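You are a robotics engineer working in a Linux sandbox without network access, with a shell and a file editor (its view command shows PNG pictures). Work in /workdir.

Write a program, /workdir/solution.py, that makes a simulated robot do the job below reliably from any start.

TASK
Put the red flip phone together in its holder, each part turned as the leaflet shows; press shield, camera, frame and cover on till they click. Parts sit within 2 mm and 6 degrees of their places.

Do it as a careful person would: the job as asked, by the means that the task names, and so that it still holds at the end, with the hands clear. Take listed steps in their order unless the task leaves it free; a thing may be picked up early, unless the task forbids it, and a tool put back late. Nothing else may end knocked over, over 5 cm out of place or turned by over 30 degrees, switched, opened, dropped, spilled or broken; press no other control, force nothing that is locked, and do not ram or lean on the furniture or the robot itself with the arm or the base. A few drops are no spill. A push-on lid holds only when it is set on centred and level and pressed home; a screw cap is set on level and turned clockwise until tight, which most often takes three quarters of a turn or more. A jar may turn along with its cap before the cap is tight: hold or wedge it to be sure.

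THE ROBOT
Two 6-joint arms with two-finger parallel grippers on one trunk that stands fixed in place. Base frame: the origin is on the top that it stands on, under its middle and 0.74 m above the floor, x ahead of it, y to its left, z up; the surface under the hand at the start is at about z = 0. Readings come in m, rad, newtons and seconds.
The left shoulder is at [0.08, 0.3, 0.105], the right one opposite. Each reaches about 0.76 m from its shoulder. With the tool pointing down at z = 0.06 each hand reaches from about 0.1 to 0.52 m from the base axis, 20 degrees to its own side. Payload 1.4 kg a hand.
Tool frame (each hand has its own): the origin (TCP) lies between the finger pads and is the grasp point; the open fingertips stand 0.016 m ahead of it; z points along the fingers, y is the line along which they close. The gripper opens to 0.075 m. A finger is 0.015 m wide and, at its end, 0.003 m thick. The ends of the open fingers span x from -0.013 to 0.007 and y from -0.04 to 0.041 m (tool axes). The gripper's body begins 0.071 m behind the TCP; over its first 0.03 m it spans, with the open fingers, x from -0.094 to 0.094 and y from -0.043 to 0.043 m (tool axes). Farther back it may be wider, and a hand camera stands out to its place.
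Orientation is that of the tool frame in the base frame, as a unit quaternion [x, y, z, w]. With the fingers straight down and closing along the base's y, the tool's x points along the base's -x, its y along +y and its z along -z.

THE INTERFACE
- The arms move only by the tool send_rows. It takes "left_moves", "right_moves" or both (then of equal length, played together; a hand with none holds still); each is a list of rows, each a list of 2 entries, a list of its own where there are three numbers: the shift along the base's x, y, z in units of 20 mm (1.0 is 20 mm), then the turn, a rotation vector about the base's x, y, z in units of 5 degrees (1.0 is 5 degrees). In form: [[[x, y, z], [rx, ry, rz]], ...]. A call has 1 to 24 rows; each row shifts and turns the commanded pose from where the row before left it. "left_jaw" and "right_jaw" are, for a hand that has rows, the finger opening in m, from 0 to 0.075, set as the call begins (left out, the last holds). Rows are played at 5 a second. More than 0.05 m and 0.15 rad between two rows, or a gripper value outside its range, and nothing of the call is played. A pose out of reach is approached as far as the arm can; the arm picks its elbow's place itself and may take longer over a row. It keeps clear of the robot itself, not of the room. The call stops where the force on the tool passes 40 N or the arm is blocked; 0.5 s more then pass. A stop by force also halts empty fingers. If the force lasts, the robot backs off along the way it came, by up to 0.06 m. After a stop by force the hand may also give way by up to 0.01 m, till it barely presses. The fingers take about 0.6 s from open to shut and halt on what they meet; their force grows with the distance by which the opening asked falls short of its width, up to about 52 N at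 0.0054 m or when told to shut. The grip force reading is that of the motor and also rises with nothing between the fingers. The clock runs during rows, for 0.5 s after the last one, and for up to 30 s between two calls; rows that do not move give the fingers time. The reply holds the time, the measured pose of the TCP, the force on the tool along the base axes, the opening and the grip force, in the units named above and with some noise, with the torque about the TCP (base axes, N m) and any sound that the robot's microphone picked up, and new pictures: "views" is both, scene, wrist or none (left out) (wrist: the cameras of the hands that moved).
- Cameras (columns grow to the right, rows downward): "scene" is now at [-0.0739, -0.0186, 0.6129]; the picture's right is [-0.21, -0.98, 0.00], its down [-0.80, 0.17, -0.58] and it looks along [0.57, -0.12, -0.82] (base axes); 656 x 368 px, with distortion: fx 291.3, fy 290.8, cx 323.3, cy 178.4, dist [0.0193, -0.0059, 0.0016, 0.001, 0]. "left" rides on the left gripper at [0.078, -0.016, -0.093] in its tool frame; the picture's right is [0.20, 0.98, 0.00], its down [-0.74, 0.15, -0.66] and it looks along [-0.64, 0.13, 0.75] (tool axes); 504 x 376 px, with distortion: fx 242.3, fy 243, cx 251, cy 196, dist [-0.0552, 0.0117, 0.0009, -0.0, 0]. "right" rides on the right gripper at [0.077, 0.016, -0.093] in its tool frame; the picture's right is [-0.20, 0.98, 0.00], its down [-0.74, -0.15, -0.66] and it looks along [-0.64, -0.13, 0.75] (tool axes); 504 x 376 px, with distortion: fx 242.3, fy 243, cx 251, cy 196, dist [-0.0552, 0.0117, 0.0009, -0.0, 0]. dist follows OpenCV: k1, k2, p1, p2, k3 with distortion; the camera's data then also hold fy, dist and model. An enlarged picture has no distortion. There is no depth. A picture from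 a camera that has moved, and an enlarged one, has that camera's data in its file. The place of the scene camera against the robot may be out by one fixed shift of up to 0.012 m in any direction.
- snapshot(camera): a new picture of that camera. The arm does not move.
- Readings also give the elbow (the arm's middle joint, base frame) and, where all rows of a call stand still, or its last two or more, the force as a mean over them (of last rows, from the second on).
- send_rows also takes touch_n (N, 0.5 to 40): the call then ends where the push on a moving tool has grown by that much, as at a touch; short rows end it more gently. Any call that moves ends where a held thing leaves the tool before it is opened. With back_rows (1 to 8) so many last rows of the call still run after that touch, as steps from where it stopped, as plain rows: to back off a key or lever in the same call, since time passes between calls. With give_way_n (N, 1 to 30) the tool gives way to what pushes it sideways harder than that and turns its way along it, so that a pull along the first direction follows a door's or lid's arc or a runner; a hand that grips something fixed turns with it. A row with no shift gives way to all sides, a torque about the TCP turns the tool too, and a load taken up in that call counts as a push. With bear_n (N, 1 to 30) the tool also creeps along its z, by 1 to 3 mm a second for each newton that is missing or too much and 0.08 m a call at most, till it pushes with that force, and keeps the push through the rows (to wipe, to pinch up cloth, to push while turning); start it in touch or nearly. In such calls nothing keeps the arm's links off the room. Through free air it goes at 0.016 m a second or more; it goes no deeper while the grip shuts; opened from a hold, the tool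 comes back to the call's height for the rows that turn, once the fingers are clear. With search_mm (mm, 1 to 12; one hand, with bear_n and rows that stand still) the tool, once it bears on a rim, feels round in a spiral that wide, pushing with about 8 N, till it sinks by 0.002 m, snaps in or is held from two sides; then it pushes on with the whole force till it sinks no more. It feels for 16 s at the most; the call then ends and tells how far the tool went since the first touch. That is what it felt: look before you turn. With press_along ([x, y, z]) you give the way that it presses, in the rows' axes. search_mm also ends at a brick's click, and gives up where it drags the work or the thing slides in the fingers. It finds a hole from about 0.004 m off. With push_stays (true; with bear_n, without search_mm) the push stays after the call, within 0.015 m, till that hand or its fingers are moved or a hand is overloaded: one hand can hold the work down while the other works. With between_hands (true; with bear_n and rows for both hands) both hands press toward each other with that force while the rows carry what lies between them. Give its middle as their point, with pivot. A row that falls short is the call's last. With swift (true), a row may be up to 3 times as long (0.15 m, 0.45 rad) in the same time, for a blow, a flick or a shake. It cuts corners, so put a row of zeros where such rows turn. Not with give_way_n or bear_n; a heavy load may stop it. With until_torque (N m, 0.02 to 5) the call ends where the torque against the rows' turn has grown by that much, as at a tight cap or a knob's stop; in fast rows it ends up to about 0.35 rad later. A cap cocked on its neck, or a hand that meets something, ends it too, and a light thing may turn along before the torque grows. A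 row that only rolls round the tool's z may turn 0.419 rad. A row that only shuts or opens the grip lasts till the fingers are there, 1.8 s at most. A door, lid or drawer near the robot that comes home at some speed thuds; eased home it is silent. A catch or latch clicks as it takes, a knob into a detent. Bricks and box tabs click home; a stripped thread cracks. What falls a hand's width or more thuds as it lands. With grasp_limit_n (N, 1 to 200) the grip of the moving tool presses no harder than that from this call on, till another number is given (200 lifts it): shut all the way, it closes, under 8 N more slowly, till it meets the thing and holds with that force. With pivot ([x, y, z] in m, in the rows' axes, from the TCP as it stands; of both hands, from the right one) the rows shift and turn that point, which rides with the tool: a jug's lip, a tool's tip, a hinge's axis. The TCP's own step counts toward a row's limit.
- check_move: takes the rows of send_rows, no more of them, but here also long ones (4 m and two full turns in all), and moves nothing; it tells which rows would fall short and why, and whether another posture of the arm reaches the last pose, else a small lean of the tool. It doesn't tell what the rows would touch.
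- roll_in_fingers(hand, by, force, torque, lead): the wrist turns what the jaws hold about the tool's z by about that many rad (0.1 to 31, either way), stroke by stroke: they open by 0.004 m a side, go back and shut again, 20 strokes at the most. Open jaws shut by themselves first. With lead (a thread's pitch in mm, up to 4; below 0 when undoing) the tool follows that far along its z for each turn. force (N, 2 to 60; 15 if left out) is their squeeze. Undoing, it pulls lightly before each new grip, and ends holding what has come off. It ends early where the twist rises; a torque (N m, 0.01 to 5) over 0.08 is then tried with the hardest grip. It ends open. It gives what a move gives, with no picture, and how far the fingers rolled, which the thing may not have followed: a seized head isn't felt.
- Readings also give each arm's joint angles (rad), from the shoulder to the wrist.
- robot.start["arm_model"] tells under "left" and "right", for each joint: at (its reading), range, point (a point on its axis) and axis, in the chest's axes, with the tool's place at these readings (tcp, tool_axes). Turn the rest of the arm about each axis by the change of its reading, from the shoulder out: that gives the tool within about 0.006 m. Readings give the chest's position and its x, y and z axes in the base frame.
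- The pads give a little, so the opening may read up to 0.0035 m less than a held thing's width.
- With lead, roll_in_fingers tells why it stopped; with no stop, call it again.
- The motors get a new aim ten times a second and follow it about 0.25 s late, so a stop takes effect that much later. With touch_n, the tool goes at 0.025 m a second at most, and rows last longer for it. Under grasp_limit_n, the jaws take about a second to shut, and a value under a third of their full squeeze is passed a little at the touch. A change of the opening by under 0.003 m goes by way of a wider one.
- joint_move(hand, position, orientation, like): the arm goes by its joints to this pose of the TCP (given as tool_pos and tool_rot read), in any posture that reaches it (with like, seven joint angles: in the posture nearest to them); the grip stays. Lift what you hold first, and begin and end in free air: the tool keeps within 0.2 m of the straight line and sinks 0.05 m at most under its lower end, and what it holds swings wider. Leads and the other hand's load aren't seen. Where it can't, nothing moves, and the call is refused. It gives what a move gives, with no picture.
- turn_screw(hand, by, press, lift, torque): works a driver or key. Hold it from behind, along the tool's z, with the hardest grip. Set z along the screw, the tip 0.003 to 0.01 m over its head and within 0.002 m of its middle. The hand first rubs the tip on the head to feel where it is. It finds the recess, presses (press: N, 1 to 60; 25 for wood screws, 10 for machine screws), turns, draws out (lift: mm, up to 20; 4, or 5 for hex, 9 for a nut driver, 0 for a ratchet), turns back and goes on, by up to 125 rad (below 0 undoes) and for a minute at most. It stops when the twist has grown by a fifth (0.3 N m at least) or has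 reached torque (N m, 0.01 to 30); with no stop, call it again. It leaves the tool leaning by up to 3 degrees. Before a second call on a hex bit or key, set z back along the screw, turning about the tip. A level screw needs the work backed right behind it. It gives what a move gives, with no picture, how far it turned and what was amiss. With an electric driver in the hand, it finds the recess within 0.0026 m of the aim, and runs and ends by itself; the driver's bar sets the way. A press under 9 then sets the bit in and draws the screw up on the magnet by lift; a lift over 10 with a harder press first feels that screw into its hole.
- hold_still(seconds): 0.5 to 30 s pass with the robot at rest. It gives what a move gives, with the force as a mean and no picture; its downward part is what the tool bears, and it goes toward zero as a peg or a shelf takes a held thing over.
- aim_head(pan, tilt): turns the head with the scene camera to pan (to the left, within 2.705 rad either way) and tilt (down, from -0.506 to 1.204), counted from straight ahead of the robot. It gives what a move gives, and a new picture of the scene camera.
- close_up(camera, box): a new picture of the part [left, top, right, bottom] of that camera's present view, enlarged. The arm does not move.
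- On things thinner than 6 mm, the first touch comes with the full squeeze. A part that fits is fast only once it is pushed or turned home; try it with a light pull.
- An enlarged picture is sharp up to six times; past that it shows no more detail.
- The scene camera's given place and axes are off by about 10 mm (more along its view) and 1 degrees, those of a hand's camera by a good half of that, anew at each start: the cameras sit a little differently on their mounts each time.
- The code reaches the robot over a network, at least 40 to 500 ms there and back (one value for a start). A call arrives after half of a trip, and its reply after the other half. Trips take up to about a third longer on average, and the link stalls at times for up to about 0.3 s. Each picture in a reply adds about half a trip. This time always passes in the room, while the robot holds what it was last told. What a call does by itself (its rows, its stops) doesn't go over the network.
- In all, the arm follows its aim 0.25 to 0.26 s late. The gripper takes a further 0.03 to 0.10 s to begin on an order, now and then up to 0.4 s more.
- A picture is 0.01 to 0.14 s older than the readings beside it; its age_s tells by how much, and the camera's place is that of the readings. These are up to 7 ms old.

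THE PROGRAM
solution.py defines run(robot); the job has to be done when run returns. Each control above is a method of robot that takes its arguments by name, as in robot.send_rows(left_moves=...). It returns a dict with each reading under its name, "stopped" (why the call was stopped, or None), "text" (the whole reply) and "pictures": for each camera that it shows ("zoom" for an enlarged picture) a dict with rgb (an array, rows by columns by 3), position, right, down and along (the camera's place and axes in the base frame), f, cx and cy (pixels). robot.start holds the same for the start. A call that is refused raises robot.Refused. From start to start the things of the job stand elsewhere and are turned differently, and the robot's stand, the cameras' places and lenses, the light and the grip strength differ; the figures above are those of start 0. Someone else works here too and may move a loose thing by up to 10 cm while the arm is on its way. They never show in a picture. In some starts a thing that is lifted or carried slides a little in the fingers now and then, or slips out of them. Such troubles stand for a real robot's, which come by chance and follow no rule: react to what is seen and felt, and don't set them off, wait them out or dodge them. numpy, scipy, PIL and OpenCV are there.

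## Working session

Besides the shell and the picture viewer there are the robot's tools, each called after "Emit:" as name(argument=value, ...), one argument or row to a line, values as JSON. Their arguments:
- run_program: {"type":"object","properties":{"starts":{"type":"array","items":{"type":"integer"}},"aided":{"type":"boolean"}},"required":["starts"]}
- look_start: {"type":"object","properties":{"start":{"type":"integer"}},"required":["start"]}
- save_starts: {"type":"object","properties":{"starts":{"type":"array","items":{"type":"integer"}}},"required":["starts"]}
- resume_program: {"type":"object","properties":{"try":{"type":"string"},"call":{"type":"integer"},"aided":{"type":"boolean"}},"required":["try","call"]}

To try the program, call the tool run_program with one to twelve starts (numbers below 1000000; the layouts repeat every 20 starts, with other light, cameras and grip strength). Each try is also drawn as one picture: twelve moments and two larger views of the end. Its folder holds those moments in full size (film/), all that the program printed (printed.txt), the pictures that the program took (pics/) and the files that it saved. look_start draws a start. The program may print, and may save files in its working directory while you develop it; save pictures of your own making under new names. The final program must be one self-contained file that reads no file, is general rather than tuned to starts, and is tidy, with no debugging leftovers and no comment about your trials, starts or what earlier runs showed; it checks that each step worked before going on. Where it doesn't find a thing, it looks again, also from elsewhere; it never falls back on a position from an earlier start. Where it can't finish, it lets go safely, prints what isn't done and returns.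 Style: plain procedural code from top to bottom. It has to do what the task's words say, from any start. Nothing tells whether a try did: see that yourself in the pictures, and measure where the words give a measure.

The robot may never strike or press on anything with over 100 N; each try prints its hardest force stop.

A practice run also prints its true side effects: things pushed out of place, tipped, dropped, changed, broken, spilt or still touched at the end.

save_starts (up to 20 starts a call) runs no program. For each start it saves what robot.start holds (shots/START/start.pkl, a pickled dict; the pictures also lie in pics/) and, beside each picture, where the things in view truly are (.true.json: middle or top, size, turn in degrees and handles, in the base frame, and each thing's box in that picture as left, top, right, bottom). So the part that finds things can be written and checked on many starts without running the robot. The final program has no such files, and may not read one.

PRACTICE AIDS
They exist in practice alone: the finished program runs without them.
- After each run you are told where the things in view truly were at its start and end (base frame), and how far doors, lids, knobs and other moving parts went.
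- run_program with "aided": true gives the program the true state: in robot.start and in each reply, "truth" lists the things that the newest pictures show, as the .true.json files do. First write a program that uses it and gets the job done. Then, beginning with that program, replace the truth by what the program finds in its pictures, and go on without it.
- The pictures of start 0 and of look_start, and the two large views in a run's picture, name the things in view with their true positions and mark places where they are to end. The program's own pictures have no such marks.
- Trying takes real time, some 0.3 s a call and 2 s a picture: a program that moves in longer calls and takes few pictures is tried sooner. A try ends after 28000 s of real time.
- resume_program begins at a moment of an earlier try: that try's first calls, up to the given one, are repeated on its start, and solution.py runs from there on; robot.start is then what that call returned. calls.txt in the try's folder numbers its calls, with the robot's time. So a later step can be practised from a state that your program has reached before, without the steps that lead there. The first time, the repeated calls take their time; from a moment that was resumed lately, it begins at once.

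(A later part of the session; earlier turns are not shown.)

Emit:
run_program(
  starts=[80,81,82,83,84,85,86,87,88,89],
)

```text
start 80: the program ran to its end; ended at 808 s after 501 calls; force stops 0; side effects: none; picture: runs/035_start80/film.png
truly, at the start (base frame, m): flip phone housing middle [0.221, 0.077, 0.007], turned 175.0 degrees; key mat middle [0.397, 0.161, 0.015], turned -99.0 degrees; circuit board middle [0.41, 0.24, 0.015], turned -99.0 degrees; sim card middle [0.376, -0.192, 0.013], turned -89.0 degrees; ringer middle [0.377, -0.242, 0.015], turned -89.0 degrees; flat battery middle [0.378, -0.301, 0.016], turned -89.0 degrees; shield can middle [0.374, -0.099, 0.014], turned -89.0 degrees; camera module middle [0.375, -0.147, 0.016], turned -89.0 degrees; middle frame middle [0.123, -0.116, 0.005], turned 134.0 degrees; battery cover middle [0.423, 0.323, 0.015], turned -99.0 degrees; wide parts rest middle [0.41, 0.24, 0.007], turned -99.0 degrees; narrow parts rest middle [0.376, -0.203, 0.007], turned -89.0 degrees; case hood middle [0.41, 0.565, 0.04], turned -90.0 degrees; leaflet middle [0.621, 0.039, 0.133], turned -89.0 degrees; contact plate middle [0.35, 0.685, 0.007], turned -90.0 degrees
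truly, at the end (base frame, m): flip phone housing middle [0.373, 0.029, 0.017], turned -90.0 degrees; key mat middle [0.357, 0.03, 0.02], turned -90.0 degrees; circuit board middle [0.371, 0.03, 0.024], turned -90.0 degrees; camera module middle [0.411, 0.017, 0.026], turned -91.0 degrees; middle frame middle [0.371, 0.03, 0.026], turned -90.0 degrees; battery cover middle [0.371, 0.03, 0.03], turned -89.0 degrees; wide parts rest middle [0.41, 0.24, 0.007], turned -99.0 degrees; narrow parts rest middle [0.376, -0.203, 0.007], turned -89.0 degrees; case hood middle [0.41, 0.565, 0.04], turned -90.0 degrees; contact plate middle [0.35, 0.685, 0.007], turned -90.0 degrees; usb board middle [0.46, 0.675, 0.02], turned -90.0 degrees; board rest middle [0.46, 0.675, 0.007], turned -90.0 degrees
The phone is put together.

start 81: the program ran to its end; ended at 864 s after 556 calls; force stops 0; side effects: none; picture: runs/035_start81/film.png
truly, at the start (base frame, m): flip phone housing middle [0.225, 0.014, 0.007], turned 30.0 degrees; key mat middle [0.322, 0.178, 0.015], turned -63.0 degrees; circuit board middle [0.285, 0.25, 0.015], turned -63.0 degrees; sim card middle [0.405, -0.15, 0.013], turned -101.0 degrees; ringer middle [0.395, -0.199, 0.015], turned -101.0 degrees; flat battery middle [0.385, -0.257, 0.016], turned -101.0 degrees; shield can middle [0.422, -0.059, 0.014], turned -101.0 degrees; camera module middle [0.413, -0.106, 0.016], turned -101.0 degrees; middle frame middle [0.175, -0.183, 0.005], turned 122.0 degrees; battery cover middle [0.246, 0.324, 0.015], turned -63.0 degrees; wide parts rest middle [0.285, 0.25, 0.007], turned -63.0 degrees; narrow parts rest middle [0.403, -0.161, 0.007], turned -101.0 degrees; case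 hood middle [0.41, 0.565, 0.04], turned -90.0 degrees; leaflet middle [0.616, -0.029, 0.133], turned -92.0 degrees; contact plate middle [0.35, 0.685, 0.007], turned -90.0 degrees
truly, at the end (base frame, m): flip phone housing middle [0.373, 0.03, 0.017], turned -90.0 degrees; key mat middle [0.357, 0.03, 0.02], turned -90.0 degrees; circuit board middle [0.371, 0.03, 0.024], turned -90.0 degrees; camera module middle [0.411, 0.017, 0.026], turned -92.0 degrees; middle frame middle [0.37, 0.03, 0.026], turned -90.0 degrees; battery cover middle [0.37, 0.03, 0.03], turned -90.0 degrees; wide parts rest middle [0.285, 0.25, 0.007], turned -63.0 degrees; case hood middle [0.41, 0.565, 0.04], turned -90.0 degrees; narrow parts rest middle [0.403, -0.161, 0.007], turned -101.0 degrees; usb board middle [0.46, 0.675, 0.02], turned -90.0 degrees; board rest middle [0.46, 0.675, 0.007], turned -90.0 degrees
The phone is put together.

start 82: the program ran to its end; ended at 903 s after 544 calls; force stops 0; side effects: none; picture: runs/035_start82/film.png
truly, at the start (base frame, m): flip phone housing middle [0.188, -0.167, 0.007], turned 79.0 degrees; key mat middle [0.232, 0.091, 0.015], turned -118.0 degrees; circuit board middle [0.27, 0.161, 0.015], turned -118.0 degrees; sim card middle [0.365, -0.264, 0.013], turned -90.0 degrees; ringer middle [0.365, -0.314, 0.015], turned -90.0 degrees; flat battery middle [0.365, -0.373, 0.016], turned -90.0 degrees; shield can middle [0.365, -0.171, 0.014], turned -90.0 degrees; camera module middle [0.365, -0.219, 0.016], turned -90.0 degrees; middle frame middle [0.236, -0.424, 0.005], turned 66.0 degrees; battery cover middle [0.309, 0.235, 0.015], turned -118.0 degrees; narrow parts rest middle [0.365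, -0.275, 0.007], turned -90.0 degrees; case hood middle [0.31, 0.465, 0.04], turned -90.0 degrees; wide parts rest middle [0.27, 0.161, 0.007], turned -118.0 degrees; usb board middle [0.36, 0.575, 0.02], turned -90.0 degrees; board rest middle [0.36, 0.575, 0.007], turned -90.0 degrees; leaflet middle [0.518, -0.004, 0.133], turned -88.0 degrees
truly, at the end (base frame, m): flip phone housing middle [0.273, -0.071, 0.017], turned -90.0 degrees; camera module middle [0.31, -0.084, 0.026], turned -90.0 degrees; middle frame middle [0.27, -0.07, 0.026], turned -91.0 degrees; battery cover middle [0.27, -0.07, 0.03], turned -90.0 degrees; case hood middle [0.31, 0.465, 0.04], turned -90.0 degrees; narrow parts rest middle [0.365, -0.275, 0.007], turned -90.0 degrees; wide parts rest middle [0.27, 0.161, 0.007], turned -118.0 degrees; usb board middle [0.36, 0.575, 0.02], turned -90.0 degrees; board rest middle [0.36, 0.575, 0.007], turned -90.0 degrees; leaflet middle [0.518, -0.004, 0.133], turned -88.0 degrees; leaflet middle [0.529, 0.71, 0.133], turned -90.0 degrees
The phone is put together.

start 83: the program ran to its end; ended at 851 s after 479 calls; force stops 0; side effects: none; picture: runs/035_start83/film.png
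truly, at the start (base frame, m): flip phone housing middle [0.189, -0.069, 0.007], turned 79.0 degrees; key mat middle [0.383, 0.133, 0.015], turned -104.0 degrees; circuit board middle [0.402, 0.211, 0.015], turned -104.0 degrees; sim card middle [0.465, -0.214, 0.013], turned -90.0 degrees; ringer middle [0.465, -0.264, 0.015], turned -90.0 degrees; flat battery middle [0.465, -0.323, 0.016], turned -90.0 degrees; shield can middle [0.465, -0.121, 0.014], turned -90.0 degrees; camera module middle [0.465, -0.169, 0.016], turned -90.0 degrees; middle frame middle [0.335, -0.169, 0.005], turned -67.0 degrees; battery cover middle [0.422, 0.293, 0.015], turned -104.0 degrees; wide parts rest middle [0.402, 0.211, 0.007], turned -104.0 degrees; narrow parts rest middle [0.465, -0.225, 0.007], turned -90.0 degrees; case hood middle [0.41, 0.515, 0.04], turned -90.0 degrees; leaflet middle [0.624, -0.023, 0.133], turned -91.0 degrees; contact plate middle [0.35, 0.635, 0.007], turned -90.0 degrees
truly, at the end (base frame, m): flip phone housing middle [0.373, -0.02, 0.017], turned -90.0 degrees; key mat middle [0.356, -0.02, 0.02], turned -90.0 degrees; circuit board middle [0.37, -0.021, 0.024], turned -90.0 degrees; camera module middle [0.41, -0.034, 0.026], turned -93.0 degrees; middle frame middle [0.37, -0.02, 0.026], turned -90.0 degrees; battery cover middle [0.37, -0.02, 0.03], turned -90.0 degrees; case hood middle [0.41, 0.515, 0.04], turned -90.0 degrees; wide parts rest middle [0.402, 0.211, 0.007], turned -104.0 degrees; narrow parts rest middle [0.465, -0.225, 0.007], turned -90.0 degrees; contact plate middle [0.35, 0.635, 0.007], turned -90.0 degrees; usb board middle [0.46, 0.625, 0.02], turned -90.0 degrees; board rest middle [0.46, 0.625, 0.007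], turned -90.0 degrees
The phone is put together.

start 84: the program ran to its end; ended at 366 s after 217 calls; force stops 0; side effects: none; picture: runs/035_start84/film.png
truly, at the start (base frame, m): flip phone housing middle [0.223, -0.001, 0.007], turned 9.0 degrees; key mat middle [0.401, 0.201, 0.015], turned -72.0 degrees; circuit board middle [0.376, 0.277, 0.015], turned -72.0 degrees; sim card middle [0.436, -0.149, 0.013], turned -106.0 degrees; ringer middle [0.422, -0.197, 0.015], turned -106.0 degrees; flat battery middle [0.406, -0.254, 0.016], turned -106.0 degrees; shield can middle [0.462, -0.06, 0.014], turned -106.0 degrees; camera module middle [0.448, -0.106, 0.016], turned -106.0 degrees; middle frame middle [0.246, -0.309, 0.005], turned 22.0 degrees; battery cover middle [0.35, 0.357, 0.015], turned -72.0 degrees; wide parts rest middle [0.376, 0.277, 0.007], turned -72.0 degrees; narrow parts rest middle [0.433, -0.16, 0.007], turned -106.0 degrees; case hood middle [0.41, 0.565, 0.04], turned -90.0 degrees; leaflet middle [0.616, 0.0, 0.133], turned -92.0 degrees; board rest middle [0.46, 0.675, 0.007], turned -90.0 degrees
truly, at the end (base frame, m): flip phone housing middle [0.373, 0.03, 0.017], turned -90.0 degrees; key mat middle [0.401, 0.201, 0.015], turned -72.0 degrees; circuit board middle [0.376, 0.277, 0.015], turned -72.0 degrees; sim card middle [0.436, -0.149, 0.013], turned -106.0 degrees; ringer middle [0.422, -0.197, 0.015], turned -106.0 degrees; flat battery middle [0.406, -0.254, 0.016], turned -106.0 degrees; shield can middle [0.462, -0.06, 0.014], turned -106.0 degrees; camera module middle [0.448, -0.106, 0.016], turned -106.0 degrees; middle frame middle [0.246, -0.309, 0.005], turned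 22.0 degrees; battery cover middle [0.35, 0.357, 0.015], turned -72.0 degrees; wide parts rest middle [0.376, 0.277, 0.007], turned -72.0 degrees; case hood middle [0.41, 0.565, 0.04], turned -90.0 degrees; narrow parts rest middle [0.433, -0.16, 0.007], turned -106.0 degrees; usb board middle [0.46, 0.675, 0.02], turned -90.0 degrees; board rest middle [0.46, 0.675, 0.007], turned -90.0 degrees
key mat: the fingers have not shut on the key mat
key mat: the fingers have not shut on the key mat
key mat: the fingers have not shut on the key mat
key mat: the fingers have not shut on the key mat
key mat: the key mat is not in the hand as it was
key mat: the fingers have not shut on the key mat
key mat: the fingers have not shut on the key mat
key mat: the fingers have not shut on the key mat
key mat: the fingers have not shut on the key mat
key mat: the fingers have not shut on the key mat
key mat: the fingers have not shut on the key mat
key mat: the fingers have not shut on the key mat
the key mat could not be fitted
Not fitted: key mat, board, shield, camera, sim, frame, ringer, battery, cover

start 85: the program ran to its end; ended at 919 s after 575 calls; force stops 0; side effects: none; picture: runs/035_start85/film.png
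truly, at the start (base frame, m): flip phone housing middle [0.201, 0.073, 0.007], turned -92.0 degrees; key mat middle [0.359, 0.13, 0.015], turned -94.0 degrees; circuit board middle [0.364, 0.21, 0.015], turned -94.0 degrees; sim card middle [0.402, -0.22, 0.013], turned -89.0 degrees; ringer middle [0.402, -0.27, 0.015], turned -89.0 degrees; flat battery middle [0.403, -0.329, 0.016], turned -89.0 degrees; shield can middle [0.401, -0.127, 0.014], turned -89.0 degrees; camera module middle [0.401, -0.175, 0.016], turned -89.0 degrees; middle frame middle [0.273, -0.26, 0.005], turned 89.0 degrees; battery cover middle [0.37, 0.294, 0.015], turned -94.0 degrees; narrow parts rest middle [0.402, -0.231, 0.007], turned -89.0 degrees; wide parts rest middle [0.364, 0.21, 0.007], turned -94.0 degrees; case hood middle [0.36, 0.515, 0.04], turned -90.0 degrees; leaflet middle [0.568, 0.001, 0.133], turned -89.0 degrees; usb board middle [0.41, 0.625, 0.02], turned -90.0 degrees; board rest middle [0.41, 0.625, 0.007], turned -90.0 degrees
truly, at the end (base frame, m): flip phone housing middle [0.323, -0.021, 0.017], turned -90.0 degrees; key mat middle [0.306, -0.021, 0.02], turned -90.0 degrees; circuit board middle [0.32, -0.021, 0.024], turned -90.0 degrees; camera module middle [0.36, -0.034, 0.026], turned -91.0 degrees; middle frame middle [0.32, -0.02, 0.026], turned -90.0 degrees; battery cover middle [0.32, -0.02, 0.03], turned -90.0 degrees; case hood middle [0.36, 0.515, 0.04], turned -90.0 degrees; wide parts rest middle [0.364, 0.21, 0.007], turned -94.0 degrees; narrow parts rest middle [0.402, -0.231, 0.007], turned -89.0 degrees; usb board middle [0.41, 0.625, 0.02], turned -90.0 degrees; board rest middle [0.41, 0.625, 0.007], turned -90.0 degrees
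board: stopped in row 6 (left hand): the held thing left the tool; the commanded pose is now the measured one
The phone is put together.

start 86: the program ran to its end; ended at 205 s after 115 calls; force stops 0; side effects: none; picture: runs/035_start86/film.png
truly, at the start (base frame, m): flip phone housing middle [0.146, 0.069, 0.007], turned 121.0 degrees; key mat middle [0.349, 0.199, 0.015], turned -82.0 degrees; circuit board middle [0.338, 0.278, 0.015], turned -82.0 degrees; sim card middle [0.383, -0.115, 0.013], turned -85.0 degrees; ringer middle [0.388, -0.164, 0.015], turned -85.0 degrees; flat battery middle [0.393, -0.223, 0.016], turned -85.0 degrees; shield can middle [0.374, -0.022, 0.014], turned -85.0 degrees; camera module middle [0.379, -0.07, 0.016], turned -85.0 degrees; middle frame middle [0.276, -0.074, 0.005], turned 176.0 degrees; battery cover middle [0.326, 0.361, 0.015], turned -82.0 degrees; wide parts rest middle [0.338, 0.278, 0.007], turned -82.0 degrees; narrow parts rest middle [0.384, -0.125, 0.007], turned -85.0 degrees; leaflet middle [0.569, 0.059, 0.133], turned -92.0 degrees; case hood middle [0.36, 0.615, 0.04], turned -90.0 degrees; usb board middle [0.41, 0.725, 0.02], turned -90.0 degrees; board rest middle [0.41, 0.725, 0.007], turned -90.0 degrees
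truly, at the end (base frame, m): flip phone housing middle [0.146, 0.069, 0.007], turned 121.0 degrees; key mat middle [0.349, 0.199, 0.015], turned -82.0 degrees; circuit board middle [0.338, 0.278, 0.015], turned -82.0 degrees; sim card middle [0.383, -0.115, 0.013], turned -85.0 degrees; ringer middle [0.388, -0.164, 0.015], turned -85.0 degrees; flat battery middle [0.393, -0.223, 0.016], turned -85.0 degrees; shield can middle [0.374, -0.022, 0.014], turned -85.0 degrees; middle frame middle [0.276, -0.074, 0.005], turned 176.0 degrees; battery cover middle [0.326, 0.361, 0.015], turned -82.0 degrees; wide parts rest middle [0.338, 0.278, 0.007], turned -82.0 degrees; case hood middle [0.36, 0.615, 0.04], turned -90.0 degrees; narrow parts rest middle [0.384, -0.125, 0.007], turned -85.0 degrees; usb board middle [0.41, 0.725, 0.02], turned -90.0 degrees; leaflet middle [0.569, 0.059, 0.133], turned -92.0 degrees
the holder is nowhere to be seen
the holder is nowhere to be seen
the holder is nowhere to be seen
the work place could not be made out
Not fitted: housing, key mat, board, shield, camera, sim, frame, ringer, battery, cover

start 87: the program ran to its end; ended at 3624 s after 2564 calls; force stops 0; side effects: none; picture: runs/035_start87/film.png
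truly, at the start (base frame, m): flip phone housing middle [0.229, 0.044, 0.007], turned 37.0 degrees; key mat middle [0.314, 0.19, 0.015], turned -87.0 degrees; circuit board middle [0.31, 0.27, 0.015], turned -87.0 degrees; sim card middle [0.447, -0.221, 0.013], turned -98.0 degrees; ringer middle [0.44, -0.27, 0.015], turned -98.0 degrees; flat battery middle [0.432, -0.329, 0.016], turned -98.0 degrees; shield can middle [0.46, -0.129, 0.014], turned -98.0 degrees; camera module middle [0.453, -0.176, 0.016], turned -98.0 degrees; middle frame middle [0.307, -0.21, 0.005], turned -107.0 degrees; battery cover middle [0.305, 0.354, 0.015], turned -87.0 degrees; narrow parts rest middle [0.446, -0.232, 0.007], turned -98.0 degrees; wide parts rest middle [0.31, 0.27, 0.007], turned -87.0 degrees; case hood middle [0.41, 0.565, 0.04], turned -90.0 degrees; leaflet middle [0.626, 0.081, 0.133], turned -91.0 degrees; contact plate middle [0.35, 0.685, 0.007], turned -90.0 degrees
truly, at the end (base frame, m): flip phone housing middle [0.373, 0.03, 0.017], turned -90.0 degrees; key mat middle [0.356, 0.03, 0.02], turned -90.0 degrees; circuit board middle [0.371, 0.03, 0.024], turned -90.0 degrees; camera module middle [0.411, 0.017, 0.026], turned -92.0 degrees; middle frame middle [0.37, 0.03, 0.026], turned -90.0 degrees; battery cover middle [0.37, 0.03, 0.03], turned -90.0 degrees; wide parts rest middle [0.31, 0.27, 0.007], turned -87.0 degrees; narrow parts rest middle [0.446, -0.233, 0.007], turned -98.0 degrees; case hood middle [0.41, 0.565, 0.04], turned -90.0 degrees; usb board middle [0.46, 0.675, 0.02], turned -90.0 degrees; board rest middle [0.46, 0.675, 0.007], turned -90.0 degrees; leaflet middle [0.626, 0.081, 0.133], turned -91.0 degrees
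shield: the shield does not come to its seat
camera: the camera does not come to its seat
camera: the camera does not come to its seat
camera: the camera does not come to its seat
camera: the camera does not come to its seat
camera: the camera does not come to its seat
sim: the sim does not come to its seat
sim: the sim does not come to its seat
sim: the sim does not come to its seat
sim: the fingers do not get round the sim
sim: stopped in row 5 (right hand): the held thing left the tool; the commanded pose is now the measured one
sim: the fingers do not get round the sim
ringer: the ringer does not come to its seat
ringer: the ringer does not come to its seat
ringer: the ringer does not come to its seat
battery: the battery does not come to its seat
battery: the battery does not come to its seat
battery: the battery does not come to its seat
The phone is put together.

start 88: the program ran to its end; ended at 1050 s after 602 calls; force stops 0; side effects: none; picture: runs/035_start88/film.png
truly, at the start (base frame, m): flip phone housing middle [0.224, -0.007, 0.007], turned -28.0 degrees; key mat middle [0.226, 0.202, 0.015], turned -123.0 degrees; circuit board middle [0.269, 0.269, 0.015], turned -123.0 degrees; sim card middle [0.409, -0.127, 0.013], turned -110.0 degrees; ringer middle [0.392, -0.173, 0.015], turned -110.0 degrees; flat battery middle [0.372, -0.229, 0.016], turned -110.0 degrees; shield can middle [0.441, -0.039, 0.014], turned -110.0 degrees; camera module middle [0.424, -0.084, 0.016], turned -110.0 degrees; middle frame middle [0.258, -0.23, 0.005], turned 63.0 degrees; battery cover middle [0.315, 0.34, 0.015], turned -123.0 degrees; wide parts rest middle [0.269, 0.269, 0.007], turned -123.0 degrees; narrow parts rest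 middle [0.405, -0.137, 0.007], turned -110.0 degrees; leaflet middle [0.615, 0.11, 0.133], turned -89.0 degrees; case hood middle [0.41, 0.615, 0.04], turned -90.0 degrees; usb board middle [0.46, 0.725, 0.02], turned -90.0 degrees
truly, at the end (base frame, m): flip phone housing middle [0.373, 0.079, 0.017], turned -90.0 degrees; circuit board middle [0.37, 0.079, 0.024], turned -90.0 degrees; camera module middle [0.41, 0.066, 0.026], turned -90.0 degrees; middle frame middle [0.37, 0.08, 0.026], turned -90.0 degrees; battery cover middle [0.37, 0.08, 0.03], turned -90.0 degrees; wide parts rest middle [0.269, 0.269, 0.007], turned -123.0 degrees; narrow parts rest middle [0.405, -0.137, 0.007], turned -110.0 degrees; case hood middle [0.41, 0.615, 0.04], turned -90.0 degrees; leaflet middle [0.615, 0.11, 0.133], turned -89.0 degrees; board rest middle [0.46, 0.725, 0.007], turned -90.0 degrees
sim: the fingers have not shut on the sim
The phone is put together.

start 89: the program ran to its end; ended at 1145 s after 671 calls; force stops 0; side effects: none; picture: runs/035_start89/film.png
truly, at the start (base frame, m): flip phone housing middle [0.228, -0.077, 0.007], turned -72.0 degrees; key mat middle [0.368, 0.145, 0.015], turned -64.0 degrees; circuit board middle [0.332, 0.217, 0.015], turned -64.0 degrees; sim card middle [0.434, -0.24, 0.013], turned -100.0 degrees; ringer middle [0.425, -0.289, 0.015], turned -100.0 degrees; flat battery middle [0.414, -0.347, 0.016], turned -100.0 degrees; shield can middle [0.451, -0.148, 0.014], turned -100.0 degrees; camera module middle [0.442, -0.195, 0.016], turned -100.0 degrees; middle frame middle [0.249, -0.214, 0.005], turned -104.0 degrees; battery cover middle [0.295, 0.292, 0.015], turned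 -64.0 degrees; narrow parts rest middle [0.432, -0.25, 0.007], turned -100.0 degrees; wide parts rest middle [0.332, 0.217, 0.007], turned -64.0 degrees; case hood middle [0.41, 0.515, 0.04], turned -90.0 degrees; leaflet middle [0.617, -0.047, 0.133], turned -90.0 degrees; contact plate middle [0.35, 0.635, 0.007], turned -90.0 degrees
truly, at the end (base frame, m): flip phone housing middle [0.373, -0.02, 0.017], turned -90.0 degrees; key mat middle [0.356, -0.02, 0.02], turned -90.0 degrees; circuit board middle [0.37, -0.021, 0.024], turned -90.0 degrees; sim card middle [0.339, -0.02, 0.023], turned -90.0 degrees; ringer middle [0.426, -0.29, 0.015], turned -107.0 degrees; flat battery middle [0.414, -0.347, 0.016], turned -100.0 degrees; middle frame middle [0.371, -0.02, 0.026], turned -90.0 degrees; battery cover middle [0.297, 0.287, 0.015], turned -63.0 degrees; wide parts rest middle [0.334, 0.212, 0.007], turned -63.0 degrees; case hood middle [0.41, 0.515, 0.04], turned -90.0 degrees; narrow parts rest middle [0.432, -0.25, 0.007], turned -100.0 degrees; contact plate middle [0.35, 0.635, 0.007], turned -90.0 degrees; usb board middle [0.46, 0.625, 0.02], turned -90.0 degrees; board rest middle [0.46, 0.625, 0.007], turned -90.0 degrees
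board: stopped in row 8 (left hand): the held thing left the tool; the commanded pose is now the measured one
board: the fingers have not shut on the board
board: the fingers have not shut on the board
board: the fingers have not shut on the board
board: the fingers have not shut on the board
board: the fingers have not shut on the board
board: the fingers have not shut on the board
board: the fingers have not shut on the board
ringer: stopped in row 3 (right hand): the held thing left the tool; the commanded pose is now the measured one
ringer: the ringer is not in the hand as it was
ringer: the fingers have not shut on the ringer
ringer: the fingers have not shut on the ringer
ringer: the fingers have not shut on the ringer
ringer: the ringer is not in the hand as it was
ringer: the fingers have not shut on the ringer
ringer: the ringer is not in the hand as it was
ringer: the fingers have not shut on the ringer
ringer: the fingers have not shut on the ringer
ringer: the fingers have not shut on the ringer
ringer: the fingers have not shut on the ringer
the ringer could not be fitted
Not fitted: ringer, battery, cover
```

```bash
cd /workdir && cat dev/rec.py dev/e9.py && cat dev/lib.py dev/rd.py dev/show.py && ls runs/035_start86 runs/035_start86/pics | head -120 | tr '\n' ' '
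```

```text
# ======== development only
import pickle, time, traceback, builtins
np.set_printoptions(precision=2,suppress=True,linewidth=200)
LOG=[]; TAG=['']; FITS=[]; NZ=[0]; OUT=open('out.txt','w',buffering=1); BASE=[0]
def print(*a):
    builtins.print(BASE[0]+len(LOG),'PRINT',*a,file=OUT); builtins.print(' '.join(map(str,a))[:90])
class Rec:
    def __init__(s,r): s.r=r; s.start=r.start; s.Refused=r.Refused; s.last=r.start; s.truth={t['name']:t for t in r.start.get('truth',[])}
    def __getattr__(s,name):
        def f(**k):
            r=getattr(s.r,name)(**k)
            if 'left_tool_pos' in r: s.last=r
            for t in r.get('truth',[]): s.truth[t['name']]=t
            d={a:b for a,b in r.items() if a!='pictures'}
            if 'zoom' in r.get('pictures',{}): r['pictures']['zoom']['n']=NZ[0]; NZ[0]+=1
            d['pictures']={c:{a:b for a,b in p.items() if a!='rgb'} for c,p in r.get('pictures',{}).items()}
            d['call']=name; d['args']=k; d['tag']=TAG[0]; LOG.append(d)
            ex=[l for l in r['text'].split('\n') if not l.startswith(('left_','right_','chest','head','clock','pictures')) and 'joints allow' not in l and 'of its own' not in l]
            if ex and name!='check_move': builtins.print(BASE[0]+len(LOG),'   !',name,ex,file=OUT)
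            return r
        return f
_as_view=as_view
def as_view(p): return dict(_as_view(p),n=p.get('n',-1))
_fit=fit; THINGS={}
def fit(views,thing,guess,deviation,reach=2.0):
    r=_fit(views,thing,guess,deviation,reach)
    key=(len(LOG),thing['size'])
    f=dict(call=BASE[0]+len(LOG),key=key,tag=TAG[0],views=[dict(n=v['n'],camera=v['camera'],hidden=cv2.imencode('.png',v['hidden'])[1]) for v in views],thing=dict(thing,edges=thing['edges'].astype(np.float32)),guess=guess,dev=deviation,reach=reach,T=r[0],share=r[1],info=r[2])
    if FITS and FITS[-1]['key']==key:
        if r[1]>FITS[-1]['share']: FITS[-1]=f
    else: FITS.append(f)
    return r
_survey=survey; NS=[0]
def survey(robot):
    v=_survey(robot); cv2.imwrite('survey%d.jpg'%NS[0],v['image'][:,:,::-1].astype(np.uint8),[1,96]); pickle.dump({k:x for k,x in v.items() if k not in('image','hidden')},open('survey%d.pkl'%NS[0],'wb')); NS[0]+=1; return v
def six(T):
    t=to_twist(T) if np.ndim(T)==2 else T
    return '[%.2f %.2f %.2f | %.2f %.2f %.2f]'%(*t[:3],*np.degrees(t[3:]))
def save(): pickle.dump(LOG,open('log.pkl','wb')); pickle.dump(FITS,open('fits.pkl','wb'))
def note(what,v,e,extra=None,arm=None):
    builtins.print(BASE[0]+len(LOG),what,'%.2f'%v,six(e),*(['%.2f'%extra] if extra is not None else []),*(['Fz%.0f s%.2f'%(arm["push"],FITS[-1]['share'] if FITS else 0)] if arm else []),file=OUT)
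LONG={'housing':'flip phone housing','key mat':'key mat','board':'circuit board','sim':'sim card','ringer':'ringer','battery':'flat battery','shield':'shield can','camera':'camera module','frame':'middle frame','cover':'battery cover'}
def tr(robot,name):
    t=robot.truth.get(LONG[name]); builtins.print(BASE[0]+len(LOG),'== done',name,'wall %d'%(time.time()-T0),'cpu %d'%time.process_time(),'sim',robot.last.get('clock'),*([t['centre'],t['yaw'],t['tilt'],t['foot_top_z']] if t else []),file=OUT)
T0=time.time()
def dump(job,name):
    j=dict(job,robot=None,arms=[dict(a,robot=None) for a in job['arms']],arm=job['arm']['name']); 
    j['survey']=dict(j['survey'],image=cv2.imencode('.jpg',j['survey']['image'].astype(np.uint8))[1],hidden=None)
    for a in j['arms']: a['lens']=dict(a['lens'],rgb=a['lens']['rgb'].shape)
    pickle.dump((j,name,BASE[0]+len(LOG)),open('state_%d.pkl'%(BASE[0]+len(LOG)),'wb'))
def undump(robot):
    import base64,zlib
    r=robot.r.hold_still(seconds=0.5); blob=zlib.decompress(base64.b64decode(STATES[min(STATES,key=lambda t:abs(t+1-r['clock']))]))
    j,name,BASE[0]=pickle.loads(blob); j['robot']=robot
    im=cv2.imdecode(j['survey']['image'],1); j['survey'].update(image=im.astype(np.float32),hidden=np.zeros(im.shape[:2],np.uint8))
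    for a in j['arms']:
        a['robot']=robot; take_readings(a,r); a['lens']['rgb']=np.zeros(a['lens']['rgb'],np.uint8)
    j['arm']=j['arms'][j['arm']=='right']; BASE[0]+=1
    return j
_advance=advance
def advance(job,name):
    dump(job,name); _advance(job,name)
STATES=None; LAST=None
_run,_fit_part,_make_job,_prepare=run,fit_part,make_job,prepare
def fit_part(job,name):
    if name in job['seated'] or LAST in job['seated']: return
    TAG[0]=name; _fit_part(job,name); tr(job['robot'],name); save()
def make_job(robot): return _make_job(robot) if STATES is None else undump(robot)
def prepare(job):
    if STATES is None: _prepare(job)
def run(robot):
    try: _run(Rec(robot))
    except Exception: print('FAILED by exception in',TAG[0]); traceback.print_exc(file=OUT)
    save()
import sys,glob; sys.path.insert(0,'/workdir/dev')
from data import *
for f in sorted(glob.glob('/workdir/src/*.py')): exec(open(f).read())
np.set_printoptions(precision=2,suppress=True,linewidth=200)
def rectify(vs,T,z,L,W,s=8,grid=10):
    """image with x to the right, y up"""
    xs=np.arange(-L/2,L/2,1/s); ys=np.arange(W/2,-W/2,-1/s)
    X=np.stack(np.broadcast_arrays(xs[None],ys[:,None],z),-1); out=np.zeros(X.shape,np.uint8)
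    for v in vs:
        uv=pixels(v,apply(inv(v['camera'])@T,X)); h,w=v['hidden'].shape
        ok=(uv>0).all(2)&(uv[...,0]<w-1)&(uv[...,1]<h-1)
        out[ok]=sample(v['image'],uv)[ok]
    if grid:
        for x in np.arange(-200,200,grid):
            if abs(x)<L/2: cv2.putText(out,str(x),(int((x+L/2)*s)-6,10),0,0.35,(255,255,0))
            if abs(x)<W/2: cv2.putText(out,str(x),(0,int((W/2-x)*s)+3),0,0.35,(255,255,0))
            for y in np.arange(-200,200,grid): cv2.drawMarker(out,(int(round((x+L/2)*s)),int(round((W/2-y)*s))),(0,255,0),cv2.MARKER_CROSS,5)
    return out
def overlay(v,thing,T,im=None,k=1,reach=0.4):
    if im is None:
        im=v['image'].copy(); im[v['hidden']>0]=im[v['hidden']>0]*0.8+[40,0,40]
        im=cv2.resize(im.clip(0,255).astype(np.uint8),None,fx=k,fy=k,interpolation=cv2.INTER_CUBIC)
    e=visible(v,thing,T)
    if len(e):
        f,n,ok,sc=match_edges(v,e,T,reach); err,_=edge_errors(v,e,T,f,n)
        uv=pixels(v,apply(inv(v['camera'])@T,e[:,:3]))
        for p,o,r,s in zip(uv,ok,err,sc):
            cv2.circle(im,tuple(np.round(((p+0.5)*k-0.5)*16).astype(int).tolist()),14,(0,255,0) if o and abs(r)<max(1,0.2*s) else (255,0,255),-1,cv2.LINE_AA,4)
    return im
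TRUE0={'housing':pose(221.3,80,0,-95),'mat':pose(397,161,13,-9),'board':pose(410,240,13,-9),'sim':pose(376,-192,13,1),'ringer':pose(377,-242,13,1),'battery':pose(378,-301,13,1),'shield':pose(374,-99,13,1),'camera':pose(375,-147,13,1),'frame':pose(123,-116,0,224),'cover':pose(423,323,13,-9),'holder':pose(370,30,0,0),'wide':pose(410,240,0,-9),'narrow':pose(376,-203,0,1)}
LONG={'housing':'flip phone housing','mat':'key mat','board':'circuit board','sim':'sim card','ringer':'ringer','battery':'flat battery','shield':'shield can','camera':'camera module','frame':'middle frame','cover':'battery cover','holder':'holder','wide':'wide parts rest','narrow':'narrow parts rest'}
def model_views():
    V=views(load(6)); V={k:v for k,v in V.items() if not k.startswith(('flip','holder/left'))}
    V.update({k:v for k,v in views(load(7)).items() if not k.startswith(('step','fing','own','flip phone housing/right'))})
    return {k:[as_view(p) for p in v if 'dist' not in p] for k,v in V.items()}

def load_survey(run):
    v=pickle.load(open(run+'/survey.pkl','rb')); v['image']=cv2.imread(run+'/survey.png')[:,:,::-1].astype(np.float32); v['hidden']=np.zeros(v['image'].shape[:2],np.uint8); return v
def six(T):
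    t=to_twist(T) if np.ndim(T)==2 else T
    return '[%.2f %.2f %.2f | %.2f %.2f %.2f]'%(*t[:3],*np.degrees(t[3:]))
def rundir(run): return run if '/' in str(run) else sorted(glob.glob('/workdir/runs/%s*'%(('%03d_'%int(run)) if str(run).isdigit() else run)))[0]
def fits(run):
    run=rundir(run); F=pickle.load(open(run+'/fits.pkl','rb'))
    fs=sorted(glob.glob(run+'/pics/*zoom.png'),key=lambda f:int(os.path.basename(f).split('_')[0]))
    for f in F:
        for v in f['views']: v['file']=fs[v['n']]
    return F
def fviews(f):
    out=[]
    for v in f['views']:
        j=json.load(open(v['file'][:-3]+'json')); j['rgb']=cv2.imread(v['file'])[:,:,::-1]
        out.append(dict(as_view(j),camera=v['camera'],hidden=cv2.imdecode(v['hidden'],0)))
    return out
def fshow(fl,k=1,W=1600,path='/workdir/tmp/a.png'):
    ims=[]
    for f in fl:
        for v in fviews(f):
            im=overlay(v,f['thing'],f['T'],k=k); cv2.putText(im,'%d %s %.2f'%(f['call'],f['tag'],f['share']),(3,12),0,0.45,(255,255,0)); ims.append(im)
    sheet(ims,path,W)
def mask_fingers(v,eye,opening):
    v['hidden'][:]=0
    for side in (1, -1):
        for sections in zip(FINGER, FINGER[1:]):
            hide(v, apply(inv(eye), [[x, side * (opening / 2 + y), z] for z, x0, x1, t in sections for x in (x0, x1) for y in (0, t)]), 0.5)
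from lib import *
run=rundir(sys.argv[1]); L=pickle.load(open(run+'/log.pkl','rb')); base=int(sys.argv[4]) if len(sys.argv)>4 else 0
R0=None
for i in range(int(sys.argv[2]),int(sys.argv[3])+1):
    d=L[i-1-base]
    for a in ('left','right'):
        if a+'_moves' in d['args']:
            R=pose(*1000*np.array(d[a+'_tool_pos'])); R[:3,:3]=Rotation.from_quat(d[a+'_tool_rot']).as_matrix(); R=R@TIPS
            if R0 is None: R0=R; print(six(R))
            m=np.array(d['args'][a+'_moves']); print(i,a[0],len(m),'cmd',np.round(m[:,0].sum(0)*20,1),d['args'].get(a+'_jaw',''),'read',six(step_between(R0,R)),d[a+'_ft_force'],d[a+'_grip_width'])
from lib import *
# show.py run scale call call ...
F=fits(sys.argv[1]); best={}
for f in F:
    if f['call'] not in best or f['share']>best[f['call']]['share']: best[f['call']]=f
fshow([best[min(best,key=lambda c:abs(c-int(a)))] for a in sys.argv[3:]],k=float(sys.argv[2]))
runs/035_start86: calls.txt film film.png pics printed.txt solution.py  runs/035_start86/pics: 000_left.json 000_left.png 000_right.json 000_right.png 000_scene.json 000_scene.png 004_zoom.json 004_zoom.png 005_zoom.json 005_zoom.png 006_zoom.json 006_zoom.png 007_zoom.json 007_zoom.png 011_zoom.json 011_zoom.png 012_zoom.json 012_zoom.png 013_zoom.json 013_zoom.png 014_zoom.json 014_zoom.png 019_scene.json 019_scene.png 020_zoom.json 020_zoom.png 021_zoom.json 021_zoom.png 022_zoom.json 022_zoom.png 023_zoom.json 023_zoom.png 024_zoom.json 024_zoom.png 025_zoom.json 025_zoom.png 029_scene.json 029_scene.png 030_zoom.json 030_zoom.png 031_zoom.json 031_zoom.png 032_zoom.json 032_zoom.png 033_zoom.json 033_zoom.png 034_zoom.json 034_zoom.png 035_zoom.json 035_zoom.png 039_scene.json 039_scene.png 040_zoom.json 040_zoom.png 041_zoom.json 041_zoom.png 042_zoom.json 042_zoom.png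 043_zoom.json 043_zoom.png 044_zoom.json 044_zoom.png 045_zoom.json 045_zoom.png 048_zoom.json 048_zoom.png 049_zoom.json 049_zoom.png 050_zoom.json 050_zoom.png 051_zoom.json 051_zoom.png 054_zoom.json 054_zoom.png 055_zoom.json 055_zoom.png 056_zoom.json 056_zoom.png 057_zoom.json 057_zoom.png 062_scene.json 062_scene.png 063_zoom.json 063_zoom.png 064_zoom.json 064_zoom.png 065_zoom.json 065_zoom.png 066_zoom.json 066_zoom.png 067_zoom.json 067_zoom.png 068_zoom.json 068_zoom.png 072_scene.json 072_scene.png 073_zoom.json 073_zoom.png 074_zoom.json 074_zoom.png 075_zoom.json 075_zoom.png 076_zoom.json 076_zoom.png 077_zoom.json 077_zoom.png 078_zoom.json 078_zoom.png 082_scene.json 082_scene.png 083_zoom.json 
```

```bash
cd /workdir && cat src/10_geom.py src/40_vision.py && grep -n "FINGER\|def fingertip_shape" -A8 src/30_models.py | head -60
```

```text
import re

import cv2
import numpy as np
from scipy.spatial.transform import Rotation

# ---------------------------------------------------------------- geometry
# Poses are 4x4 matrices. Lengths are in mm; angles are in degrees, joints and twists in rad.


def pose(x=0.0, y=0.0, z=0.0, yaw=0.0, pitch=0.0, roll=0.0):
    T = np.eye(4)
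    T[:3, :3] = Rotation.from_euler("ZYX", [yaw, pitch, roll], degrees=True).as_matrix()
    T[:3, 3] = x, y, z
    return T


def inv(T):
    return np.linalg.inv(T)


def apply(T, points):
    return np.asarray(points, float) @ T[:3, :3].T + T[:3, 3]


def shifted(T, shift):
    return pose(*shift) @ T


def turned(T, rotation):
    """A pose turned about its own origin by a rotation matrix in base axes."""
    T = T.copy()
    T[:3, :3] = rotation @ T[:3, :3]
    return T


def from_twist(twist):
    T = np.eye(4)
    T[:3, :3] = Rotation.from_rotvec(twist[3:]).as_matrix()
    T[:3, 3] = twist[:3]
    return T


def to_twist(T):
    return np.r_[T[:3, 3], Rotation.from_matrix(T[:3, :3]).as_rotvec()]


def step_between(A, B):
    """Shift and rotation vector, in base axes, that lead from pose A to pose B."""
    return np.r_[B[:3, 3] - A[:3, 3], Rotation.from_matrix(B[:3, :3] @ A[:3, :3].T).as_rotvec()]


def yaw_of(T):
    return np.degrees(np.arctan2(-T[0, 1], T[1, 1]))


def tilt_of(T):
    return np.degrees(np.arccos(np.clip(T[2, 2], -1, 1)))


def wrap(angle):
    return (angle + 180) % 360 - 180


def spread(xy, z, tilt, yaw):
    """Standard deviations of a pose, as a twist in the thing's own axes."""
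    return np.r_[xy, xy, z, np.radians([tilt, tilt, yaw])]


# ---------------------------------------------------------------- finding things in pictures


def as_view(picture):
    """An enlarged (undistorted) picture, ready for measuring."""
    camera = np.eye(4)
    axes = np.array([picture["right"], picture["down"], picture["along"]]).T
    camera[:3, :3] = Rotation.from_matrix(axes).as_matrix()
    camera[:3, 3] = np.array(picture["position"]) * 1000
    image = picture["rgb"].astype(np.float32)
    return {"image": cv2.GaussianBlur(image, (0, 0), 0.7), "camera": camera, "f": picture["f"],
            "centre": np.array([picture["cx"], picture["cy"]]), "hidden": np.zeros(image.shape[:2], np.uint8)}


def pixels(view, points):
    """Pixels of points that are given in the camera's axes."""
    return view["f"] * points[..., :2] / np.maximum(points[..., 2:], 1.0) + view["centre"]


def sample(image, uv):
    uv = uv.astype(np.float32)
    return cv2.remap(image, uv[..., 0], uv[..., 1], cv2.INTER_LINEAR, borderMode=cv2.BORDER_REPLICATE)


def hide(view, points, margin):
    """Marks what lies behind a convex body (corners in the camera's axes) as not to be measured."""
    hull = cv2.convexHull(np.clip(pixels(view, points), -9000, 9000).astype(np.int32))
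    cv2.fillConvexPoly(view["hidden"], hull, 1)
    cv2.polylines(view["hidden"], [hull], True, 1, int(2 * margin * view["f"] / points[:, 2].max()) + 3)


def behind_boxes(points, eye, boxes):
    """Which points are hidden from the eye by a box (x0, y0, z0, x1, y1, z1)."""
    ray = (eye - points + 1e-9)[:, None]
    a, b = (boxes[:, :3] - points[:, None]) / ray, (boxes[:, 3:] - points[:, None]) / ray
    enter, leave = np.minimum(a, b).max(2), np.maximum(a, b).min(2)
    return (leave > np.maximum(enter, 0) + 1e-3).any(1)


def facing(thing, eye):
    edges = thing["edges"]
    ray = eye - edges[:, :3]
    toward = np.sum(ray * edges[:, 3:6], 1) / np.linalg.norm(ray, axis=1)
    edges = edges[toward * edges[:, 9] >= 0]
    return edges[~behind_boxes(edges[:, :3], eye, thing["boxes"])]


def visible(view, thing, T):
    """The edge points of a thing at pose T that a view shows."""
    M = inv(view["camera"]) @ T
    edges = facing(thing, inv(M)[:3, 3])
    uv = np.round(pixels(view, apply(M, edges[:, :3]))).astype(int)
    rows, columns = view["hidden"].shape
    inside = (uv >= 4).all(1) & (uv[:, 0] < columns - 4) & (uv[:, 1] < rows - 4)
    return edges[inside][view["hidden"][uv[inside, 1], uv[inside, 0]] == 0]


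def match_edges(view, edges, T, reach):
    """Seeks each edge point across its edge. Gives pixel, normal, whether found and pixels per mm."""
    M = inv(view["camera"]) @ T
    points = apply(M, edges[:, :3])
    uv = pixels(view, points)
    along = pixels(view, points + 0.1 * np.cross([0, 0, 1], edges[:, 3:6]) @ M[:3, :3].T) - uv
    normal = along[:, ::-1] * [-1, 1] / np.linalg.norm(along, axis=1, keepdims=True)
    scale = view["f"] / points[:, 2]
    radius = np.maximum(reach * scale, 2.5)
    steps = np.arange(-int(radius.max()) - 3, int(radius.max()) + 4)
    strip = uv[:, None] + steps[None, :, None] * normal[:, None]
    beside = (normal[:, ::-1] * [-1, 1])[:, None]
    colours = sum(sample(view["image"], strip + k * beside) for k in (-1.2, 0, 1.2)) / 3
    tone = np.einsum("nsc,nc->ns", colours, edges[:, 6:9])
    slope = (tone[:, :-2] - tone[:, 2:]) / 2
    before, here, after = slope[:, :-2], slope[:, 1:-1], slope[:, 2:]
    away = steps[None, 2:-2] / radius[:, None]
    peak = (here >= before) & (here > after) & (here > 1.6) & (np.abs(away) <= 1)
    best = np.argmax(np.where(peak, here * np.exp(-away ** 2), 0), 1)
    at = np.arange(len(edges)), best
    bend = np.minimum(before[at] - 2 * here[at] + after[at], -1e-6)
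    offset = steps[2:-2][best] + np.clip(0.5 * (before[at] - after[at]) / bend, -0.5, 0.5)
    return uv + offset[:, None] * normal, normal, peak[at], scale


def edge_errors(view, edges, T, found, normal):
    """Distances in pixels from the found edges, and their slopes by a twist of the thing."""
    M = inv(view["camera"]) @ T
    points = apply(M, edges[:, :3])
    error = np.sum((found - pixels(view, points)) * normal, 1)
    slope = np.c_[normal, -np.sum(normal * points[:, :2], 1) / points[:, 2]] * view["f"] / points[:, 2:]
    slope = slope @ M[:3, :3]
    return error, np.c_[slope, np.cross(edges[:, :3], slope)]


def slid(edges, slides):
    """Edge points with each layer of a pile slid by its own small (x, y, turn)."""
    x, y, turn = slides[edges[:, 10].astype(int)].T if len(slides) else (0, 0, 0)
    return np.c_[edges[:, 0] + x - turn * edges[:, 1], edges[:, 1] + y + turn * edges[:, 0], edges[:, 2:]]


def fit(views, thing, guess, deviation, reach=2.0):
    """Fits a thing's pose to the edges in the views, from a guess with the given deviation.

    Gives the pose, the share of its visible edge points that agree, and how far its layers have slid.
    """
    T, share, slides = guess, 0.0, np.zeros((len(thing["play"]), 3))
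    prior = np.diag(1 / np.r_[deviation, np.outer(thing["play"], [1, 1, 0.025]).ravel()] ** 2)
    for reach in [r for r in (6, 4, 3, 2, 1.4, 1, 0.7, 0.5, 0.35, 0.3) if r <= reach]:
        shown = [(view, visible(view, thing, T)) for view in views]
        matches = [(view, edges, *match_edges(view, slid(edges, slides), T, reach)) for view, edges in shown if len(edges)]
        if sum(len(m[1]) for m in matches) < 12:
            return T, 0.0, slides
        layer = np.concatenate([m[1][:, 10:11] for m in matches])
        found = np.concatenate([m[4] for m in matches])
        scale = np.concatenate([m[5] for m in matches])
        limit = np.maximum(reach * scale, 1.6)
        noise = np.hypot(0.5, 0.12 * scale) * max(1.0, reach / 0.5)
        for narrow in (1.5, 1.0, 0.7, 0.7):
            parts = [edge_errors(view, slid(edges, slides), T, uv, normal) for view, edges, uv, normal, _, _ in matches]
            error, slope = np.concatenate([p[0] for p in parts]), np.vstack([p[1] for p in parts])
            slope = np.hstack([slope] + [slope[:, [0, 1, 5]] * (layer == k) for k in range(len(slides))])
            weight = found * np.maximum(1 - (error / (narrow * limit)) ** 2, 0) ** 2 / noise ** 2
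            pull = slope.T @ (weight * error) - prior @ np.r_[to_twist(inv(guess) @ T), slides.ravel()]
            change = np.linalg.solve(slope.T @ (slope * weight[:, None]) + prior, pull)
            T, slides = T @ from_twist(change[:6]), slides + change[6:].reshape(-1, 3)
        share = np.mean(found & (np.abs(error) < np.maximum(0.2 * scale, 1.0)))
    return T, share, slides


def search(view, thing, guess, reach, turns, cell, count=1):
    """Slides and turns a thing in its own plane around a guess. Gives the best (score, pose) pairs."""
    M = inv(view["camera"]) @ guess
    eye = inv(M)[:3, 3]
    height = np.median(thing["edges"][:, 2])
    border = int(np.linalg.norm(thing["edges"][:, :2], axis=1).max() / cell) + int(20 / cell)
    nx, ny = (np.broadcast_to(reach, 2) / cell).astype(int)
    xs, ys = np.arange(-nx - border, nx + border + 1) * cell, np.arange(-ny - border, ny + border + 1) * cell
    uv = pixels(view, apply(M, np.stack(np.broadcast_arrays(xs[:, None], ys[None], height), -1)))
    blur = max(0.4 * cell * view["f"] / np.linalg.norm(eye), 0.3)
    top = cv2.GaussianBlur(sample(cv2.GaussianBlur(view["image"], (0, 0), blur), uv), (0, 0), 0.7)
    rows, columns = view["hidden"].shape
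    shown = (uv > 0).all(2) & (uv[..., 0] < columns) & (uv[..., 1] < rows) & (sample(view["hidden"], uv) == 0)
    slopes, answers = {}, {}

    def answer(tone, direction):
        if tone not in slopes:
            gx, gy = np.gradient(top @ np.float32(tone))
            size = np.hypot(gx, gy) + 1e-3
            slopes[tone] = gx / size, gy / size, size ** 2 / (size ** 2 + 9)
        if (tone, direction) not in answers:
            gx, gy, strength = slopes[tone]
            agree = -(gx * float(np.cos(direction * np.pi / 12)) + gy * float(np.sin(direction * np.pi / 12)))
            answers[tone, direction] = np.where(shown, 50 * strength * np.maximum(agree, 0) ** 4, 12).astype(np.int16)
        return answers[tone, direction]

    best = np.zeros((2 * nx + 1, 2 * ny + 1))
    best_turn = np.zeros_like(best)
    for turn in turns:
        edges = moved(facing(thing, apply(pose(yaw=-turn), eye)), pose(yaw=turn))
        edges = edges[np.linspace(0, len(edges) - 1, min(len(edges), 160)).astype(int)]
        flat = eye[:2] + (edges[:, :2] - eye[:2]) * (height - eye[2]) / (edges[:, 2:3] - eye[2])
        cells = np.clip(np.round(flat / cell).astype(int) + border, 0, 2 * border)
        directions = np.round(np.arctan2(edges[:, 4], edges[:, 3]) * 12 / np.pi).astype(int) % 24
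        total = np.zeros(best.shape, np.int16)
        for (i, j), tone, direction in zip(cells, edges[:, 6:9], directions):
            total += answer(tuple(tone), direction)[i:i + 2 * nx + 1, j:j + 2 * ny + 1]
        score = total / (50 * len(edges))
        best_turn[score > best] = turn
        best = np.maximum(best, score)
    results, gap = [], int(2.5 / cell) + 2
    for _ in range(count):
        i, j = np.unravel_index(np.argmax(best), best.shape)
        results.append((best[i, j], guess @ pose((i - nx) * cell, (j - ny) * cell, 0, best_turn[i, j])))
        best[max(i - gap, 0):i + gap + 1, max(j - gap, 0):j + gap + 1] = 0
    return results


119:def fingertip_shape():
120-    """The left fingertip's outline as its camera sees it: x toward the tip, y out from the pad."""
121-    tone = (-0.2, -0.4, -0.6)
122-    corners = [(-0.11, 1.15), (0, 1.5), (-0.04, 2), (-0.19, 2.45), (-0.6, 2.95), (-1.1, 3.22), (-3, 3.8)]
123-    edges = np.vstack([line(a, b, 0, tone, step=0.15) for a, b in zip(corners, corners[1:])])
124-    edges[:, 2] = np.interp(edges[:, 0], [-3, -1.1, -0.6], [3.13, 0.39, 0])
125-    return np.vstack([edges, line((-0.48, 0.2), (-0.48, 0.75), 0, tone, step=0.15),
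126-                      line((-3, 0), (-0.7, 0), 0, tone, step=0.25)])
127-
--
130:FINGER = [(1.7, -0.8, 11, 3.2), (41, -10, 19, 7), (82, -19, 37, 21)]
131-
132-
```

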